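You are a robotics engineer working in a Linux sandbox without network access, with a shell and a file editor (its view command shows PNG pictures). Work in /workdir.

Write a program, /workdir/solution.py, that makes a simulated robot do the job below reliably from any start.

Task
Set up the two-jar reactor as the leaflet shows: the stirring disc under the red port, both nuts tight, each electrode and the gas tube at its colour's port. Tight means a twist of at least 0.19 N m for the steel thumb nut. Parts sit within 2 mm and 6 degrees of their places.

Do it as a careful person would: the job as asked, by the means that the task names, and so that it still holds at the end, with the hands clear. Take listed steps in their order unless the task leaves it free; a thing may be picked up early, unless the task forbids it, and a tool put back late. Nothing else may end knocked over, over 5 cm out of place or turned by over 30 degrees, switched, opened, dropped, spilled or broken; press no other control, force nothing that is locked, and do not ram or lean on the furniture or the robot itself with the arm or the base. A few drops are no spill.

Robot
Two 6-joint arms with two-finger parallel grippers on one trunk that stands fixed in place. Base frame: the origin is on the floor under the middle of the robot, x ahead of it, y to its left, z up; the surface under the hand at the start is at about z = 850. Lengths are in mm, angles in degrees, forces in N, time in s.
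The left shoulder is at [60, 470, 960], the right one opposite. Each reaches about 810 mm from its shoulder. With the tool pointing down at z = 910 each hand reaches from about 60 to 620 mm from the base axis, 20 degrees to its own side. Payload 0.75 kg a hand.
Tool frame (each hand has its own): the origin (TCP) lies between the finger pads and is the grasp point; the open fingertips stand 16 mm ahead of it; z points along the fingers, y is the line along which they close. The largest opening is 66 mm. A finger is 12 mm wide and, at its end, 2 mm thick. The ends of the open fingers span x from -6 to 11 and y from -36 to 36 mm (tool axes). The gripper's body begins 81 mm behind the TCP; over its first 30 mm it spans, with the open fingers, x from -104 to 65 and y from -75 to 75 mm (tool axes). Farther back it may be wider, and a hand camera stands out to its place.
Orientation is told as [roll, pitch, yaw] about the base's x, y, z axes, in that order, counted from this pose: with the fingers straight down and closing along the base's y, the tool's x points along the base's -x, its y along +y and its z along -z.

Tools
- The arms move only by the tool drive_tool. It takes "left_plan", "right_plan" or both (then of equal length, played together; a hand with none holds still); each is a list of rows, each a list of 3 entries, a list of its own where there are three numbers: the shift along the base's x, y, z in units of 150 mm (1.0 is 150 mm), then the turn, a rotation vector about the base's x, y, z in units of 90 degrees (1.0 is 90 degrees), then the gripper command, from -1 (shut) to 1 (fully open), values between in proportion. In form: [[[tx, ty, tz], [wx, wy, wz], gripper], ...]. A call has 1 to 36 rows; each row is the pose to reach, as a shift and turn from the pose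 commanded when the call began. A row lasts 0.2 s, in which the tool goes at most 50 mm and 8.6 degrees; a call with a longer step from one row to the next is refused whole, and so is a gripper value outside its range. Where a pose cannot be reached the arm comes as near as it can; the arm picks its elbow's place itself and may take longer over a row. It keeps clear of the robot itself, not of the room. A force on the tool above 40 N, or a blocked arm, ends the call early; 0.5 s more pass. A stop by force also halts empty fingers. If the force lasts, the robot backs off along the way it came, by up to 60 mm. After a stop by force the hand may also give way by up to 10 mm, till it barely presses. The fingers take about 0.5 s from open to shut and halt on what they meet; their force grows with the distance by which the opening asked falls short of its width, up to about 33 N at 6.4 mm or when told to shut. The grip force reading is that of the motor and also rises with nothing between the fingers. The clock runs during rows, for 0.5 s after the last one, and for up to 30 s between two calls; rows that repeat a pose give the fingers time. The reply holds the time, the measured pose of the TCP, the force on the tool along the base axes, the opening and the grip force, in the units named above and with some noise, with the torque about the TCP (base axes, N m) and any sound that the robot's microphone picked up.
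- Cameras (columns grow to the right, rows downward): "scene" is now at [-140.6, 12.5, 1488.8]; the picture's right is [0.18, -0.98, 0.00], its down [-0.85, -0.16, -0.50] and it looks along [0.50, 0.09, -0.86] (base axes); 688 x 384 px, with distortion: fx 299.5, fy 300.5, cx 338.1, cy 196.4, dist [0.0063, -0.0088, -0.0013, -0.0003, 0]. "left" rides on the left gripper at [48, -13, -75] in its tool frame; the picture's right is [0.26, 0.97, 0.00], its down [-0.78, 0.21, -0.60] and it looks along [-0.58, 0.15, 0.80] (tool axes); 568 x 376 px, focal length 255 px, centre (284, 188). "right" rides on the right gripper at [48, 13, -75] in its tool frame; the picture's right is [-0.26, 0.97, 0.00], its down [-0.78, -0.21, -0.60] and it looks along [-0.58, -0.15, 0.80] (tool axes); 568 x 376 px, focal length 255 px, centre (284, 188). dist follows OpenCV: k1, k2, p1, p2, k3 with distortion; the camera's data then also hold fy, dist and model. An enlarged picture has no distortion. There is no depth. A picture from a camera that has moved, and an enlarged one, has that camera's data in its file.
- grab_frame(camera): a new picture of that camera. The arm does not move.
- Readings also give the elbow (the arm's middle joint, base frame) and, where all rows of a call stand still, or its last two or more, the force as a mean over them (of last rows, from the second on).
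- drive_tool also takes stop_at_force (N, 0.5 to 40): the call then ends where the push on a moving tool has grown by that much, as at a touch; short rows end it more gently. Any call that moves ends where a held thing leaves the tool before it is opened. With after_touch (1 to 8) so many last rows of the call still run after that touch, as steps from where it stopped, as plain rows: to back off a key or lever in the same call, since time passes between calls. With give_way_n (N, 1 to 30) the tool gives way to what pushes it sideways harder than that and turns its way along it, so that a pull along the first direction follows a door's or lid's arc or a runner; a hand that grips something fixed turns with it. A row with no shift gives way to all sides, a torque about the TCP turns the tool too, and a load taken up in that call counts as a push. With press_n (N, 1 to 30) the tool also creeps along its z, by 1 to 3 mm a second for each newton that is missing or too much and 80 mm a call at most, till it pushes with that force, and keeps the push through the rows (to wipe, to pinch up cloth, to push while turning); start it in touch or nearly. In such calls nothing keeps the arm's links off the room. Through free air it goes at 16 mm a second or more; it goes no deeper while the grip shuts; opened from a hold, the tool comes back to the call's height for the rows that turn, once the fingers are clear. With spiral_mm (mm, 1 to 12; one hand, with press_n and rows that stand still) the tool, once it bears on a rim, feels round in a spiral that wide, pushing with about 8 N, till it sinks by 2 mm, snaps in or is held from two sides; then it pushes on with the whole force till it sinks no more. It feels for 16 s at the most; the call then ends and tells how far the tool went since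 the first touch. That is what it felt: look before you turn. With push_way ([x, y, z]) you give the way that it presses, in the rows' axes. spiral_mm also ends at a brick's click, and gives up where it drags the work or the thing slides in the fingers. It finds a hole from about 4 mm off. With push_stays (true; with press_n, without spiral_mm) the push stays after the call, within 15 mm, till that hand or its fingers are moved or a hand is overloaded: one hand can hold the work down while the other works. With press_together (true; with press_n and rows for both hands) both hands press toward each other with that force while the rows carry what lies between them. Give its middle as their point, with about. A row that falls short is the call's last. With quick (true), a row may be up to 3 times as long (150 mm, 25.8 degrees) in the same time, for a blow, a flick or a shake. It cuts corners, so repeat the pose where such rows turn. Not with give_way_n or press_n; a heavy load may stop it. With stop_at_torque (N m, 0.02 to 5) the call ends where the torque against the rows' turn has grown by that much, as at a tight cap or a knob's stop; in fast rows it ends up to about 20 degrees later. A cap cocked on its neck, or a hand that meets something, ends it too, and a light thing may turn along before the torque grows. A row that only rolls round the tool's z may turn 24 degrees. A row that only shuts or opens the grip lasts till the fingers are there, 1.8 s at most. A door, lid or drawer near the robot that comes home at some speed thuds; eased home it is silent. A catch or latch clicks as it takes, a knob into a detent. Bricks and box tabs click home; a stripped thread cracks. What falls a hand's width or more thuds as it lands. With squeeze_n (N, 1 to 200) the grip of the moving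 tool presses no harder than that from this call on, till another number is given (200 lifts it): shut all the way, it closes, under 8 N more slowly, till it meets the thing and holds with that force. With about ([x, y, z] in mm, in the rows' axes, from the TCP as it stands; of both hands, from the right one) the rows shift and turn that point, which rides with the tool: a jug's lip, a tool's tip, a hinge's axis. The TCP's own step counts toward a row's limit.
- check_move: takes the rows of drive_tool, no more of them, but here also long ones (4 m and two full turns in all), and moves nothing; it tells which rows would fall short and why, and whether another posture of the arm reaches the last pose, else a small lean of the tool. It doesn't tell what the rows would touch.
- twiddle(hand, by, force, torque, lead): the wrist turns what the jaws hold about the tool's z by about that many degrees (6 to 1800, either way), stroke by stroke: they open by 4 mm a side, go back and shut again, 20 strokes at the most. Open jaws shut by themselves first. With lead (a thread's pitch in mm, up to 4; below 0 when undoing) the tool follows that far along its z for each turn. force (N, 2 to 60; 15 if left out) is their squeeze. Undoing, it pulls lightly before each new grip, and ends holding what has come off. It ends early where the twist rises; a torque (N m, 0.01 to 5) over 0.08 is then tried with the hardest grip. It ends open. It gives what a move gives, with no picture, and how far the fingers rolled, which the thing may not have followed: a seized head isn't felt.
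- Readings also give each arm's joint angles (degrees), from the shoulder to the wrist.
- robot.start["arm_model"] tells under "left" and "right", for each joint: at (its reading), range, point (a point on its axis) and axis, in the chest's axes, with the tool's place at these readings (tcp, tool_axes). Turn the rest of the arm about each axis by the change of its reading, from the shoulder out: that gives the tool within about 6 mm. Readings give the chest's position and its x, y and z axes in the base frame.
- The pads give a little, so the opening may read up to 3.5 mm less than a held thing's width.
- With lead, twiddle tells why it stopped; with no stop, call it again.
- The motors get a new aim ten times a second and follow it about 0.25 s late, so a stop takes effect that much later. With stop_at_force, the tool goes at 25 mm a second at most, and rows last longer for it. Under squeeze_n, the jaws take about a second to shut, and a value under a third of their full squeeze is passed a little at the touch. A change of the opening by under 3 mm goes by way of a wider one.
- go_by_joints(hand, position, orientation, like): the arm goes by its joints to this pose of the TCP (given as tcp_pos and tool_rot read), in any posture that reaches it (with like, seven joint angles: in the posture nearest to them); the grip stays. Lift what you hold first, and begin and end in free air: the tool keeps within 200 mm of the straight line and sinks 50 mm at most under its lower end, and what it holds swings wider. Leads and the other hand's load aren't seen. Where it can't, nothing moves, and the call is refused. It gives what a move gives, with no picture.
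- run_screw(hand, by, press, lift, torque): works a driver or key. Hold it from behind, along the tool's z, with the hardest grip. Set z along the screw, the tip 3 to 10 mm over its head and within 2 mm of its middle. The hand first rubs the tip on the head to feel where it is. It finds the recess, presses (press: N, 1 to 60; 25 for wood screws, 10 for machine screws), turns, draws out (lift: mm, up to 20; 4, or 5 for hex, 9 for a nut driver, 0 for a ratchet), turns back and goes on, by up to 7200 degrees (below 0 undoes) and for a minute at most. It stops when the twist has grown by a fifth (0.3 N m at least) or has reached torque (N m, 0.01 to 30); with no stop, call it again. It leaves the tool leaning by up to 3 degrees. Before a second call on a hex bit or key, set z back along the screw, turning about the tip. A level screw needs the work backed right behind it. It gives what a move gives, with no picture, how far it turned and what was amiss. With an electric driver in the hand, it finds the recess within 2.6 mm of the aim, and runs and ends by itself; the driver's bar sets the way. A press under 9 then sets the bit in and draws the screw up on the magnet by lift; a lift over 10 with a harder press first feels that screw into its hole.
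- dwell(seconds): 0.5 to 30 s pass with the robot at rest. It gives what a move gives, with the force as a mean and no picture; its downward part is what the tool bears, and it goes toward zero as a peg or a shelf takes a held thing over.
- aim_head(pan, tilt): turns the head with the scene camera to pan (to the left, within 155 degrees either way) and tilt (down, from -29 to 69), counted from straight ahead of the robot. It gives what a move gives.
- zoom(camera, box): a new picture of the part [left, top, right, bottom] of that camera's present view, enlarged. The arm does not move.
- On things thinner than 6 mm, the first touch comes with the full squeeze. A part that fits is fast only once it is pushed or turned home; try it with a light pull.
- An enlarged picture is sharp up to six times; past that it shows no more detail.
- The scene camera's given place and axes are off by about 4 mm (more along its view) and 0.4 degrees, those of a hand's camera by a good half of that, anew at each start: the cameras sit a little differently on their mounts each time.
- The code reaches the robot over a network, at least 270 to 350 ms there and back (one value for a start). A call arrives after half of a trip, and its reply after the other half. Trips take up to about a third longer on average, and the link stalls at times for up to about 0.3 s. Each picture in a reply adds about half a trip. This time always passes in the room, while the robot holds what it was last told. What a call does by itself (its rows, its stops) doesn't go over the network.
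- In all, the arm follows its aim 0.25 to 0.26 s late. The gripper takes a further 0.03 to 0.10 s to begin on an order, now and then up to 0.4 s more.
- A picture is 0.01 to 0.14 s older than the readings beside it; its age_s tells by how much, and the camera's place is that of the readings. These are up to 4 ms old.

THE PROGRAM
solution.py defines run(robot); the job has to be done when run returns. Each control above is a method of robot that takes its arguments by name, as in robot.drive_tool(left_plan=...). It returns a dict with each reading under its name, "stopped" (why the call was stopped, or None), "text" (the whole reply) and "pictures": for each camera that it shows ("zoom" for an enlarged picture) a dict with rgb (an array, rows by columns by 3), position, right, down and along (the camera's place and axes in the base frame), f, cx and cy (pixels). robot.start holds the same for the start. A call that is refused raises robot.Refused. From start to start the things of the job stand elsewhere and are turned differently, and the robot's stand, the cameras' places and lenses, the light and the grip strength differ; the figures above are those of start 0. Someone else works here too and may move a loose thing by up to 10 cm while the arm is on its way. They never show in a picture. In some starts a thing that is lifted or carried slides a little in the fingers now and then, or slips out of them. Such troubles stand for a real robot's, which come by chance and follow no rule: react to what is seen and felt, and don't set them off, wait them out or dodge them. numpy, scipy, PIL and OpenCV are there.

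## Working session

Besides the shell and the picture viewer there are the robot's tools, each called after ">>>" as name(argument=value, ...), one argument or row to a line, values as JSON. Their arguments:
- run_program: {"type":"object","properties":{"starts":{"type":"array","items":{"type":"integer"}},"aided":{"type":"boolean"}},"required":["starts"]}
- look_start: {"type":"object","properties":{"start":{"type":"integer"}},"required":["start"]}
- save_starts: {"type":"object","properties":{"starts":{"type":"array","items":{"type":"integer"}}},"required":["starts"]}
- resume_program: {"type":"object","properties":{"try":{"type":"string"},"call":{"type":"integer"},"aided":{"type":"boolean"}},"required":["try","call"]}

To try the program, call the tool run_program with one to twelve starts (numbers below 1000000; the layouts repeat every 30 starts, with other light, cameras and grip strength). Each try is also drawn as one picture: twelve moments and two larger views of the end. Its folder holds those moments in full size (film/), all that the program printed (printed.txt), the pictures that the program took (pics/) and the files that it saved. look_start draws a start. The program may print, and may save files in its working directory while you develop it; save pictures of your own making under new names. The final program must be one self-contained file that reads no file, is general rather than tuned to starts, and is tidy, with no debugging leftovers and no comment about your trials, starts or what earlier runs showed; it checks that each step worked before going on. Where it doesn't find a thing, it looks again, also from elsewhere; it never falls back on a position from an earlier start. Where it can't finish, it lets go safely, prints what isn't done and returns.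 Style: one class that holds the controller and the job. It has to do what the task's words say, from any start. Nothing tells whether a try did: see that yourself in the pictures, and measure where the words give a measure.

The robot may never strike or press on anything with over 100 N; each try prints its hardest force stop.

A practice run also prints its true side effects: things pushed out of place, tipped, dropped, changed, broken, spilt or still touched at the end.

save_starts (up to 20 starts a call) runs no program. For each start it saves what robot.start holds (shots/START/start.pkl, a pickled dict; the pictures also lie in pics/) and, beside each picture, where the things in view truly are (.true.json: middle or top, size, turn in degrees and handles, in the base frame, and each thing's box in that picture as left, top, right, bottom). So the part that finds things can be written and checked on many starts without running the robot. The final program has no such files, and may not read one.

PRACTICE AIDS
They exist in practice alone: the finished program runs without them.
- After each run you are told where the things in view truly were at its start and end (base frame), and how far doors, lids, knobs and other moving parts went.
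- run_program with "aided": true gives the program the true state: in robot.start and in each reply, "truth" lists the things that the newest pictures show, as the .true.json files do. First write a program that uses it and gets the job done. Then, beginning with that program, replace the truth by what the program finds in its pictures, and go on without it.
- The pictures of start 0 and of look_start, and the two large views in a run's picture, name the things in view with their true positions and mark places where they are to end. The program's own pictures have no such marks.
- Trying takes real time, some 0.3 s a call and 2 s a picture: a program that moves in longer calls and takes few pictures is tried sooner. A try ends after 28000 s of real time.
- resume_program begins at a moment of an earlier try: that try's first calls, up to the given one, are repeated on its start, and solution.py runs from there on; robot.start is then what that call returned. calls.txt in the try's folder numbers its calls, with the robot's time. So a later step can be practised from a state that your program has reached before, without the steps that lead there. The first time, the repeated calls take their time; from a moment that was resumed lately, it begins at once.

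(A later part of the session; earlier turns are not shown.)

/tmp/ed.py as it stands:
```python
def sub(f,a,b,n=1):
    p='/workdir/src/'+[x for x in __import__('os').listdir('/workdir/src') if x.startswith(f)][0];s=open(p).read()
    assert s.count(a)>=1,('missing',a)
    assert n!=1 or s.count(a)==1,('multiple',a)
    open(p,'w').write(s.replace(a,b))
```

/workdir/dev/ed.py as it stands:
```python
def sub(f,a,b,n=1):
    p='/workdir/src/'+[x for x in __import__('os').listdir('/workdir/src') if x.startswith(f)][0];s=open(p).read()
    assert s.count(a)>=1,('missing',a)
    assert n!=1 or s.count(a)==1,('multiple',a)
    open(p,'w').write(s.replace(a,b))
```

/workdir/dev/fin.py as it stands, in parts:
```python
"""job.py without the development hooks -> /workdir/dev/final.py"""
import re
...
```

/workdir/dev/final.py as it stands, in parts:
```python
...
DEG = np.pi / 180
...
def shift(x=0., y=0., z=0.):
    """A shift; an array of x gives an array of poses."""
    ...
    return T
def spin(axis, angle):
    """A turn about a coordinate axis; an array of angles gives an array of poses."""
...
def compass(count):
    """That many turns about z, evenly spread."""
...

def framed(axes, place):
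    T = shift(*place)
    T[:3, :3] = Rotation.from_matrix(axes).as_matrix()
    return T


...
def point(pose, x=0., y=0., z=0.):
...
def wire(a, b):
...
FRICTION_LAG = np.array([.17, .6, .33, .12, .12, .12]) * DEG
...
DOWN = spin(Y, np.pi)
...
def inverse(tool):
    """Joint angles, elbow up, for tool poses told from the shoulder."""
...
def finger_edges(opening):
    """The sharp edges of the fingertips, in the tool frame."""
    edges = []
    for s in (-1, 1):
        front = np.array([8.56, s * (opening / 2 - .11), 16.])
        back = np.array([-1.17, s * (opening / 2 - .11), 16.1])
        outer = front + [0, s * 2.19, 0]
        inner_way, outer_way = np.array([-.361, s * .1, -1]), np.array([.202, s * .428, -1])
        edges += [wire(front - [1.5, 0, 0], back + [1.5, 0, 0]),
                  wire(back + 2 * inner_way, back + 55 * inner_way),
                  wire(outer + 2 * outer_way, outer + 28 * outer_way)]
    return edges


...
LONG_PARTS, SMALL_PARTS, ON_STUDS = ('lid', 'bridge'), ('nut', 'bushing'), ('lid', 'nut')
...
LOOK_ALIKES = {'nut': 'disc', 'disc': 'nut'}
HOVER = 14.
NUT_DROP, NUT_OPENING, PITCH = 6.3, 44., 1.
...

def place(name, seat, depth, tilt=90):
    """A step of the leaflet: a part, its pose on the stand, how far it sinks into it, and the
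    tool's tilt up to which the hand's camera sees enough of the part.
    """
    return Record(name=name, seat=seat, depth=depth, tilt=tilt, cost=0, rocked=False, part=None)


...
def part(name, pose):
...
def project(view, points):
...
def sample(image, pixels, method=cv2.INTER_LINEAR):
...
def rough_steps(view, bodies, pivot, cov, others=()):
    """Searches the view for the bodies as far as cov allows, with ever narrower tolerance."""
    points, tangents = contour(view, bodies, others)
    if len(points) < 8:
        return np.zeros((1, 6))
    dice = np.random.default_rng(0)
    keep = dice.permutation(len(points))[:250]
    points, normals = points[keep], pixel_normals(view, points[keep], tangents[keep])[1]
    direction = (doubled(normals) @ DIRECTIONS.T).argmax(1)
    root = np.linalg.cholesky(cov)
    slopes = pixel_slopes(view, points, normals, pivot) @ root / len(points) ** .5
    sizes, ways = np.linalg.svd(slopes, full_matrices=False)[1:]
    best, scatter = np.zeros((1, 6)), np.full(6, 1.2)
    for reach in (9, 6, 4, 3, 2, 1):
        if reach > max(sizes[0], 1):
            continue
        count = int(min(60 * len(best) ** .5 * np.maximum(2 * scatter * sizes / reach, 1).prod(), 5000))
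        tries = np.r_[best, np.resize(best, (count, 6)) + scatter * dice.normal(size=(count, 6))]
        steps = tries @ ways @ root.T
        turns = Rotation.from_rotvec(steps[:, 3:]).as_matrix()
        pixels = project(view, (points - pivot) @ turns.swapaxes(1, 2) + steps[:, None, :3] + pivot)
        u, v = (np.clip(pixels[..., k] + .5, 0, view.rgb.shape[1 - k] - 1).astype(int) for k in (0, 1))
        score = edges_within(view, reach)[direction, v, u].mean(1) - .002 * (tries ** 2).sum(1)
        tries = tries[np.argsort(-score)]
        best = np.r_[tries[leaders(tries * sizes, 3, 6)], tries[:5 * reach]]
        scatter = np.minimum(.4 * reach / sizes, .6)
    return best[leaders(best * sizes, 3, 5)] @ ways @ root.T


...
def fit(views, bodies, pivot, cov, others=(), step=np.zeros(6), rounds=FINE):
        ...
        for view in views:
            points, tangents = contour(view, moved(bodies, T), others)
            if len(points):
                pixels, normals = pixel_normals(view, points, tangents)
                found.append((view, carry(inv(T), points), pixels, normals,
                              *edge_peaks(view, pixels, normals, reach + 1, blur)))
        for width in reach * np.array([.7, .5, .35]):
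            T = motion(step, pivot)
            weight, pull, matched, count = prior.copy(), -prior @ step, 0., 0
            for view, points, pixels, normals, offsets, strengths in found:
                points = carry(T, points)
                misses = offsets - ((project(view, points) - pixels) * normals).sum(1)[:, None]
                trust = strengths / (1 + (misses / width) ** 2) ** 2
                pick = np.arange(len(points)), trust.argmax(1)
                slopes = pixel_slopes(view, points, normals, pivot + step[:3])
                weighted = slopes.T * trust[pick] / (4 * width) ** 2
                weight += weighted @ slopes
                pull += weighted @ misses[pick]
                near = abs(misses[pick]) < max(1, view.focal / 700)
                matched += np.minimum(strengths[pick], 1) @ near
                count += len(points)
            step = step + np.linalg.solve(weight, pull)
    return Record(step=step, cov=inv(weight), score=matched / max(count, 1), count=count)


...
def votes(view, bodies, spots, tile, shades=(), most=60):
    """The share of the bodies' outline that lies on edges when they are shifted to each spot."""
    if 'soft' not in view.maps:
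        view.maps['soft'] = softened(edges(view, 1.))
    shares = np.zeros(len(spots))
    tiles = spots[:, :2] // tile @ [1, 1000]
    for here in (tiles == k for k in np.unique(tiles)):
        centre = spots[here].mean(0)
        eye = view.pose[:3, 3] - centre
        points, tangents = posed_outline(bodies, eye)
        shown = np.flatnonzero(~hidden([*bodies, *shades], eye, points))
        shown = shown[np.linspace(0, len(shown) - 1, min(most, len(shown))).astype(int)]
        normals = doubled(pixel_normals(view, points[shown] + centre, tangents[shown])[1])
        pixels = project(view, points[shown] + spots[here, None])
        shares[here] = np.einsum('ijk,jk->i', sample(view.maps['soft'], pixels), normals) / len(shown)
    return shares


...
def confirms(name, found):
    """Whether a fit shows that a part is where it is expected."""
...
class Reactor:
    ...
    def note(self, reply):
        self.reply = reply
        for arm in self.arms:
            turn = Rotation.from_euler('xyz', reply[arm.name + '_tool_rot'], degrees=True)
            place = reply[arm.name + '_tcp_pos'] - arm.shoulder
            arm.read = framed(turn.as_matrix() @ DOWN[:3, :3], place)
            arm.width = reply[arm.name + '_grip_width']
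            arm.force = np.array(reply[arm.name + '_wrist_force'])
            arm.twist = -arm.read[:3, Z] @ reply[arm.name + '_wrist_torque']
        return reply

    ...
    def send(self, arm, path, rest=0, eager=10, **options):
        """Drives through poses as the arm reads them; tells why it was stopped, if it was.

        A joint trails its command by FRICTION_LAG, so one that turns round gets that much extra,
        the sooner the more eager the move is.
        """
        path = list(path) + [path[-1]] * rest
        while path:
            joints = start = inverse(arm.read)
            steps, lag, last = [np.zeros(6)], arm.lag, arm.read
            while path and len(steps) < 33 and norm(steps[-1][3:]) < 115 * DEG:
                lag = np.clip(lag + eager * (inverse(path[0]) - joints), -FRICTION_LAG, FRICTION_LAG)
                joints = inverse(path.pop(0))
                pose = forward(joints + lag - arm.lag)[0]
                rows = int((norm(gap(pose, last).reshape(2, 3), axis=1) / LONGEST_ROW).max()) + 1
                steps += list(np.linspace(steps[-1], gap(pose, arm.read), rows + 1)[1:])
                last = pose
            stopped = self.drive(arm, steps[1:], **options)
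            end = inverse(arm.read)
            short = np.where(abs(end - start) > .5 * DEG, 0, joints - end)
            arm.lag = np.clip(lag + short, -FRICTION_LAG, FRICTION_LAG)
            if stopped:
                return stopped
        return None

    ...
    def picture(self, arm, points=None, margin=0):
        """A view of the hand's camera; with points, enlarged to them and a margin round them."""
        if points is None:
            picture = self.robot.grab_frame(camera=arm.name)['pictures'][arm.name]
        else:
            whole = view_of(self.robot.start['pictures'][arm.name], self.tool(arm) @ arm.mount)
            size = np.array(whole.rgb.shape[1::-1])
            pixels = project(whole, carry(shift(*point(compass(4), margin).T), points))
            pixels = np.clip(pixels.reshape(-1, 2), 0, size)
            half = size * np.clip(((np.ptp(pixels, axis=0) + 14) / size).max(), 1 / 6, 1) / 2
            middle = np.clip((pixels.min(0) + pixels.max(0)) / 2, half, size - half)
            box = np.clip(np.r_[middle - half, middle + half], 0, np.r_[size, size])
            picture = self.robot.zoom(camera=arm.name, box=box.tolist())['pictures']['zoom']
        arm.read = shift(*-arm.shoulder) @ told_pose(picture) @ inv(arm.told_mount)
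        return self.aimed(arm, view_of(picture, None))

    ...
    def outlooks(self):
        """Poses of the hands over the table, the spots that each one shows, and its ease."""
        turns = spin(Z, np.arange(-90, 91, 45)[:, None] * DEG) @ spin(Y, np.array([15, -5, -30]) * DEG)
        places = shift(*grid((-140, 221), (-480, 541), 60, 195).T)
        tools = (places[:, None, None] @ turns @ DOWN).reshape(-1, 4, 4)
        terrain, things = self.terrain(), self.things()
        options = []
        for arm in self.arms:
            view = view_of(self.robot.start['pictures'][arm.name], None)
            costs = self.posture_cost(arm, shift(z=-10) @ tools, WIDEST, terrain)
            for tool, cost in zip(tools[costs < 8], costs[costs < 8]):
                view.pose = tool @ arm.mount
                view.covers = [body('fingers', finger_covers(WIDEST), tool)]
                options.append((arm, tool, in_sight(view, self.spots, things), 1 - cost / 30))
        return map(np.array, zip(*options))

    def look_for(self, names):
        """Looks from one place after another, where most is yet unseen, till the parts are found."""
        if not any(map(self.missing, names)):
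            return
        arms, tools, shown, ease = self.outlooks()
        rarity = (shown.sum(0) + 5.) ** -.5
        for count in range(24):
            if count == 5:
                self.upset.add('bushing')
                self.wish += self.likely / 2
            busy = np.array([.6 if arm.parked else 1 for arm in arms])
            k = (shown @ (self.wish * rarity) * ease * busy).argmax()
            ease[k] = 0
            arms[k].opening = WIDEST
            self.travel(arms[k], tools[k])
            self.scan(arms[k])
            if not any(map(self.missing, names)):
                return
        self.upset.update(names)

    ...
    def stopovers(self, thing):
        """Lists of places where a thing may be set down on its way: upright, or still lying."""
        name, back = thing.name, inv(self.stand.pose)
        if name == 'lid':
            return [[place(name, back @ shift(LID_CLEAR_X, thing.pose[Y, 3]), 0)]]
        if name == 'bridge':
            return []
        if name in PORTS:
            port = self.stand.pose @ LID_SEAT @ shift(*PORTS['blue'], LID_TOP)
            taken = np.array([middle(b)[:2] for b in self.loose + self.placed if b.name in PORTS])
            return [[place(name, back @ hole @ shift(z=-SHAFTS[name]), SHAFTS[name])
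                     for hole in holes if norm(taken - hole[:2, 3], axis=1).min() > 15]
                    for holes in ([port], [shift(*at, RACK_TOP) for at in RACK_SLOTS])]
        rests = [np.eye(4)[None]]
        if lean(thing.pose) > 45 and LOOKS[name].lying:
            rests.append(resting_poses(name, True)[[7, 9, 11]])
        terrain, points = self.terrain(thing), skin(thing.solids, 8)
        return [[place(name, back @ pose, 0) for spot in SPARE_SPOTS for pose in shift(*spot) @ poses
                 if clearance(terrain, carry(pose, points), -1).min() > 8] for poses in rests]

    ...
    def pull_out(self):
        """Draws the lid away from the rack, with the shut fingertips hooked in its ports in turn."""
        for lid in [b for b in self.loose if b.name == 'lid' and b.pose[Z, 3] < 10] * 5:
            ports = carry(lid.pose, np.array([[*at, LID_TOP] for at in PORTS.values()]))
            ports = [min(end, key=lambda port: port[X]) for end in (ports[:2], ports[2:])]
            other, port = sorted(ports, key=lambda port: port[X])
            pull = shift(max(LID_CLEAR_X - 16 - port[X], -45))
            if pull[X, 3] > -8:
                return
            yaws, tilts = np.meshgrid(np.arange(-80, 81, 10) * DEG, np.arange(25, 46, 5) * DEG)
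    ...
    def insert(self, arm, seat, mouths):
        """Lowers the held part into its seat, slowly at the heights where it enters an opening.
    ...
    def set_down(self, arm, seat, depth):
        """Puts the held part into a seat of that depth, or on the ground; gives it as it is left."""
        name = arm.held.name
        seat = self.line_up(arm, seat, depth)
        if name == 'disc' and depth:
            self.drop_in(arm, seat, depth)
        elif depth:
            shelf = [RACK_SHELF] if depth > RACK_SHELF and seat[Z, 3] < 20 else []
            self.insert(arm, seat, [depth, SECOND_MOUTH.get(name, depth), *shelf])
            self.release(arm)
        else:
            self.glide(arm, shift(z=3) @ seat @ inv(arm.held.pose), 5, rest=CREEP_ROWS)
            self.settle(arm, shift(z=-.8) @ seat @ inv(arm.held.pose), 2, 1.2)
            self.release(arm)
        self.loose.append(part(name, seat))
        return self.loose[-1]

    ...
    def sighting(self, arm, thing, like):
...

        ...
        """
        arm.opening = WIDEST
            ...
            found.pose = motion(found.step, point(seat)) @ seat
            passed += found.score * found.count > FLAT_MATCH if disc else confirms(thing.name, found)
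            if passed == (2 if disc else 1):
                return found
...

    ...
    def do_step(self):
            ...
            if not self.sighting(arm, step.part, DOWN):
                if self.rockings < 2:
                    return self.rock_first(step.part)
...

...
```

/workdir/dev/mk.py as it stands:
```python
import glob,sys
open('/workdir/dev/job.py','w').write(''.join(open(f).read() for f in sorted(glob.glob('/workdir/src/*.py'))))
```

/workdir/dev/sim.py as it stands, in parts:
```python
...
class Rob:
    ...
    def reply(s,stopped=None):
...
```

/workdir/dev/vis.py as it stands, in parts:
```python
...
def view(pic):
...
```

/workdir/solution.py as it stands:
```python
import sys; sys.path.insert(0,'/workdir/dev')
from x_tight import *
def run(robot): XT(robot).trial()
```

```bash
cd /workdir/dev; cat > /tmp/e4.py <<'E'
import sys;sys.path.insert(0,'/workdir/dev')
from ed import sub
s=open('/workdir/src/b_things.py').read()
a=s.index("HOVER = 14.");b=s.index("def place(")
sub('b',s[a:b],'''
HOVER = 14.                                 # height of a held part over the opening it goes into
HARDEST_PUSH = 10.                          # N, on a part that is being seated
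SECOND_MOUTH = {'jar': 8., 'blue': 9.}      # heights over the seat at which a part may catch again
RACK_SHELF = 29.5                           # the same in the rack
LID_CLEAR_X = -64.                          # where the lid is clear of the rack
AWKWARD = 25.                               # cost of a grasp above which a better one is sought
FLAT_MATCH = 33                             # outline points that a flat disc shows in its jar
ATTEMPTS, ROCKINGS = 5, 3
NUT_DROP, NUT_OPENING, PITCH = 6.3, 44., 1.

# Twists as read, in N m: they leave a margin over 0.19 for the wrist's friction and for noise.
LEAST_TWIST, WANTED_TWIST = .245, .28

# The offsets at which a part is set down, one after the other, till it finds its opening.
PECKS = [(0, 0)] * 2 + [*point(compass(6)[[0, 3, 1, 5, 2, 4]], 1.4)[:, :2],
                        *point(compass(8)[[0, 1, 7, 4, 2, 6, 3, 5]], 2.7)[:, :2]]

# Places on the mat at which a part may be set down, if they are free.
SPARE_SPOTS = [(-64, y) for y in range(-120, 121, 40)] + [
    (x, y) for x in (-60, 0, 60) for y in (180, 250, 320)]


''')
sub('e',"self.rockings < 2","self.rockings < ROCKINGS")
sub('c',"""        count = int(min(60 * len(best) ** .5 * np.maximum(2 * scatter * sizes / reach, 1).prod(), 5000))
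""","""        volume = np.maximum(2 * scatter * sizes / reach, 1).prod()
        count = int(min(60 * len(best) ** .5 * volume, 5000))
""")
sub('c',"""1 - k] - 1).astype(int) for k in (0, 1))""","""1 - k] - 1).astype(int)
                for k in (0, 1))""")
sub('c',"""        pixels = project(view, points[shown] + spots[here, None])
        shares[here] = np.einsum('ijk,jk->i', sample(view.maps['soft'], pixels), normals) / len(shown)
""","""        field = sample(view.maps['soft'], project(view, points[shown] + spots[here, None]))
        shares[here] = np.einsum('ijk,jk->i', field, normals) / len(shown)
""")
sub('d',"""                lag = np.clip(lag + eager * (inverse(path[0]) - joints), -FRICTION_LAG, FRICTION_LAG)
                joints = inverse(path.pop(0))
""","""                before, joints = joints, inverse(path.pop(0))
                lag = np.clip(lag + eager * (joints - before), -FRICTION_LAG, FRICTION_LAG)
""")
sub('d',"""        turns = spin(Z, np.arange(-90, 91, 45)[:, None] * DEG) @ spin(Y, np.array([15, -5, -30]) * DEG)
""","""        yaws, tilts = np.arange(-90, 91, 45) * DEG, np.array([-15, 5, 30]) * DEG
        turns = spin(Z, yaws[:, None]) @ spin(Y, -tilts)
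""")
sub('d',"Looks from one place after another, where most is yet unseen, till the parts are found.","Looks from one place after another, where most is unseen, till the parts are found.")
sub('e',"""        return [[place(name, back @ pose, 0) for spot in SPARE_SPOTS for pose in shift(*spot) @ poses
""","""        return [[place(name, back @ pose, 0) for at in SPARE_SPOTS for pose in shift(*at) @ poses
""")
sub('e',"Draws the lid away from the rack, with the shut fingertips hooked in its ports in turn.","Draws the lid away from the rack, with the shut fingertips hooked in its ports.")
sub('e',"Puts the held part into a seat of that depth, or on the ground; gives it as it is left.","Puts the held part into a seat of that depth, or on the ground, and gives that part.")
sub('e',"""            passed += found.score * found.count > FLAT_MATCH if disc else confirms(thing.name, found)
""","""            flat = found.score * found.count > FLAT_MATCH
            passed += flat if disc else confirms(thing.name, found)
""")
sub('a',"""def framed(axes, place):
    T = shift(*place)""","""def framed(axes, origin):
    T = shift(*origin)""")
sub('a',"    edges = []\n","    wires = []\n");sub('a',"        edges += [wire(","        wires += [wire(");sub('a',"    return edges\n","    return wires\n")
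sub('c',"weight, pull, matched, count","weight, pull, hits, count");sub('c',"matched += np","hits += np");sub('c',"score=matched / max","score=hits / max")
sub('d',"""            place = reply[arm.name + '_tcp_pos'] - arm.shoulder
            arm.read = framed(turn.as_matrix() @ DOWN[:3, :3], place)""","""            position = reply[arm.name + '_tcp_pos'] - arm.shoulder
            arm.read = framed(turn.as_matrix() @ DOWN[:3, :3], position)""")
sub('d',"            middle = np.clip((pixels","            centre = np.clip((pixels");sub('d',"np.r_[middle - half, middle + half]","np.r_[centre - half, centre + half]")
E
python3 /tmp/e4.py; python3 mk.py; python3 fin.py; python3 sim.py 3 | cut -c1-300; cp final.py ../solution.py; cp -r ../src ../src_bak5; cd ..; python3 -c "import solution"; grep -n "trace\|checkpoint\|open(\|pickle\|import" solution.py; tail -25 solution.py; df -h /workdir | tail -1
```

```text
used once ['__init__', 'run']
unused in tool {'self'}
unused in rough_joints {'self'}
unused in check_hold {'self'}
unused in climb {'self'}
unused in find_fingers {'self'}
2096 lines
== 3 [385.0 -40.0]
A nut is tightened with 0.40 N m.
A nut is tightened with 0.40 N m.
All steps of the leaflet are done.
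pull3 pull6 pull3 nut:r-10/1 jar:l35/5 jar:l-15/1 dis:l15/1 col:l35/5 col:l15/1 lid:r10/0 nut:l25/2 nut:l40/18 bus:l15/1 bus:l10/0 bus:r-15/2 gre:r30/4 red:r30/4 blu:r10/0 yel:r10/0 bri:r25/3 | calls 585 pics 159 t 1137 cpu 13
7:from contextlib import suppress
8:from copy import copy
9:from functools import cache
10:from types import SimpleNamespace as Record
12:import cv2
13:import numpy as np
14:from numpy.linalg import inv, norm
15:from scipy.spatial.transform import Rotation
        for arm in self.arms:
            self.persist(self.calibrate, arm)
        self.persist(self.look_for, LOOKS)
        self.unknown = []

    def work(self):
        """Does the steps of the leaflet in their order."""
        try:
            self.survey()
            with suppress(Trouble):
                self.persist(self.pull_out)
                self.persist(self.make_room)
            while self.todo:
                self.persist(self.do_step)
            print('All steps of the leaflet are done.')
        except (Trouble, self.robot.Refused) as trouble:
            print('Stopped: %s.' % trouble)
            print('Not done:', ', '.join(step.name for step in self.todo))
        for arm in self.arms:
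            with suppress(Trouble, self.robot.Refused):
                self.park(arm)


def run(robot):
    Reactor(robot).work()
/dev/vda        252G   14G   68G  17% /
```

```bash
cd /workdir/runs; for d in 03[0-8]_*; do echo -n "$d:$(sed '/checkpoint/q' $d/log.txt 2>/dev/null | grep -c ' look ') "; done; cd ../dev; cat > /tmp/e5.py <<'E'
import sys;sys.path.insert(0,'/workdir/dev')
from ed import sub
sub('e',"""        self.look_for([step.name])
        things =""","""        if step.name not in SMALL_PARTS or all(b.name != step.name for b in self.loose):
            self.look_for([step.name])
        things =""")
sub('d',"""        rarity = (""","""        ease *= 1 - self.unrest / 40 * self.dice.random(len(ease))
        rarity = (""")
E
python3 /tmp/e5.py; python3 mk.py; python3 fin.py | tail -1; python3 sim.py 16 | tail -2 | cut -c1-300; cp final.py ../solution.py
```

```text
030_start7:0 031_start7:0 032_start10:0 032_start13:0 032_start2:0 032_start8:0 033_start10:0 033_start13:0 033_start8:0 034_start7:1 035_start1:9 035_start17:7 035_start4:7 035_start7:7 035_start9:11 036_start31:7 036_start34:7 036_start39:7 036_start41:8 036_start42:7 036_start44:7 036_start45:7 036_start46:7 036_start47:7 036_start48:7 037_start31:9 038_start31:13 2098 lines
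All steps of the leaflet are done.
pull2 pull3 bus:l25s24/29 nut:l-30/5 jar:l0/0 jar:l0/0 dis:l0/0 col:l-5/0 col:l0/0 lid:r-40/11 nut:l-5/0 nut:l15/1 screw3 bus:l0/0 bus:l5/0 bus:l5/0 gre:l-55/15 red:r-60/21 blu:r35/6 yel:r-40/8 bri:r-55/14 | calls 601 pics 160 t 1191 cpu 15
```

```bash
cd /workdir; wc -l solution.py; diff solution.py dev/final.py && echo same; head -60 solution.py; ls runs | tail -15
```

```text
2098 solution.py
same
"""Sets up the two-jar reactor.

Lengths are in mm, poses are 4 x 4 matrices. The work frame has its origin on the mat under the
middle of the stand, x away from the robot, y to the left and z up. The joint readings are off by
some degrees, so each arm is calibrated against the set-up board in every picture that it takes.
"""
from contextlib import suppress
from copy import copy
from functools import cache
from types import SimpleNamespace as Record

import cv2
import numpy as np
from numpy.linalg import inv, norm
from scipy.spatial.transform import Rotation

cv2.setNumThreads(1)

DEG = np.pi / 180
X, Y, Z = 0, 1, 2
UP = np.array([0., 0., 1.])


# ---------------------------------------------------------------- poses

def shift(x=0., y=0., z=0.):
    """A shift; an array of x gives an array of poses."""
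    T = np.zeros(np.shape(x) + (4, 4)) + np.eye(4)
    T[..., X, 3], T[..., Y, 3], T[..., Z, 3] = x, y, z
    return T


def spin(axis, angle):
    """A turn about a coordinate axis; an array of angles gives an array of poses."""
    i, j = (axis + 1) % 3, (axis + 2) % 3
    T = np.tile(np.eye(4), np.shape(angle) + (1, 1))
    T[..., i, i] = T[..., j, j] = np.cos(angle)
    T[..., j, i] = np.sin(angle)
    T[..., i, j] = -np.sin(angle)
    return T


@cache
def compass(count):
    """That many turns about z, evenly spread."""
    return spin(Z, np.arange(count) * 2 * np.pi / count)


def framed(axes, origin):
    T = shift(*origin)
    T[:3, :3] = Rotation.from_matrix(axes).as_matrix()
    return T


def gap(goal, pose):
    """The shift and the rotation vector that take pose to goal."""
    turn = Rotation.from_matrix(goal[:3, :3] @ pose[:3, :3].T).as_rotvec()
    return np.r_[goal[:3, 3] - pose[:3, 3], turn]


035_start4
035_start7
035_start9
036_start31
036_start34
036_start39
036_start41
036_start42
036_start44
036_start45
036_start46
036_start47
036_start48
037_start31
038_start31
```

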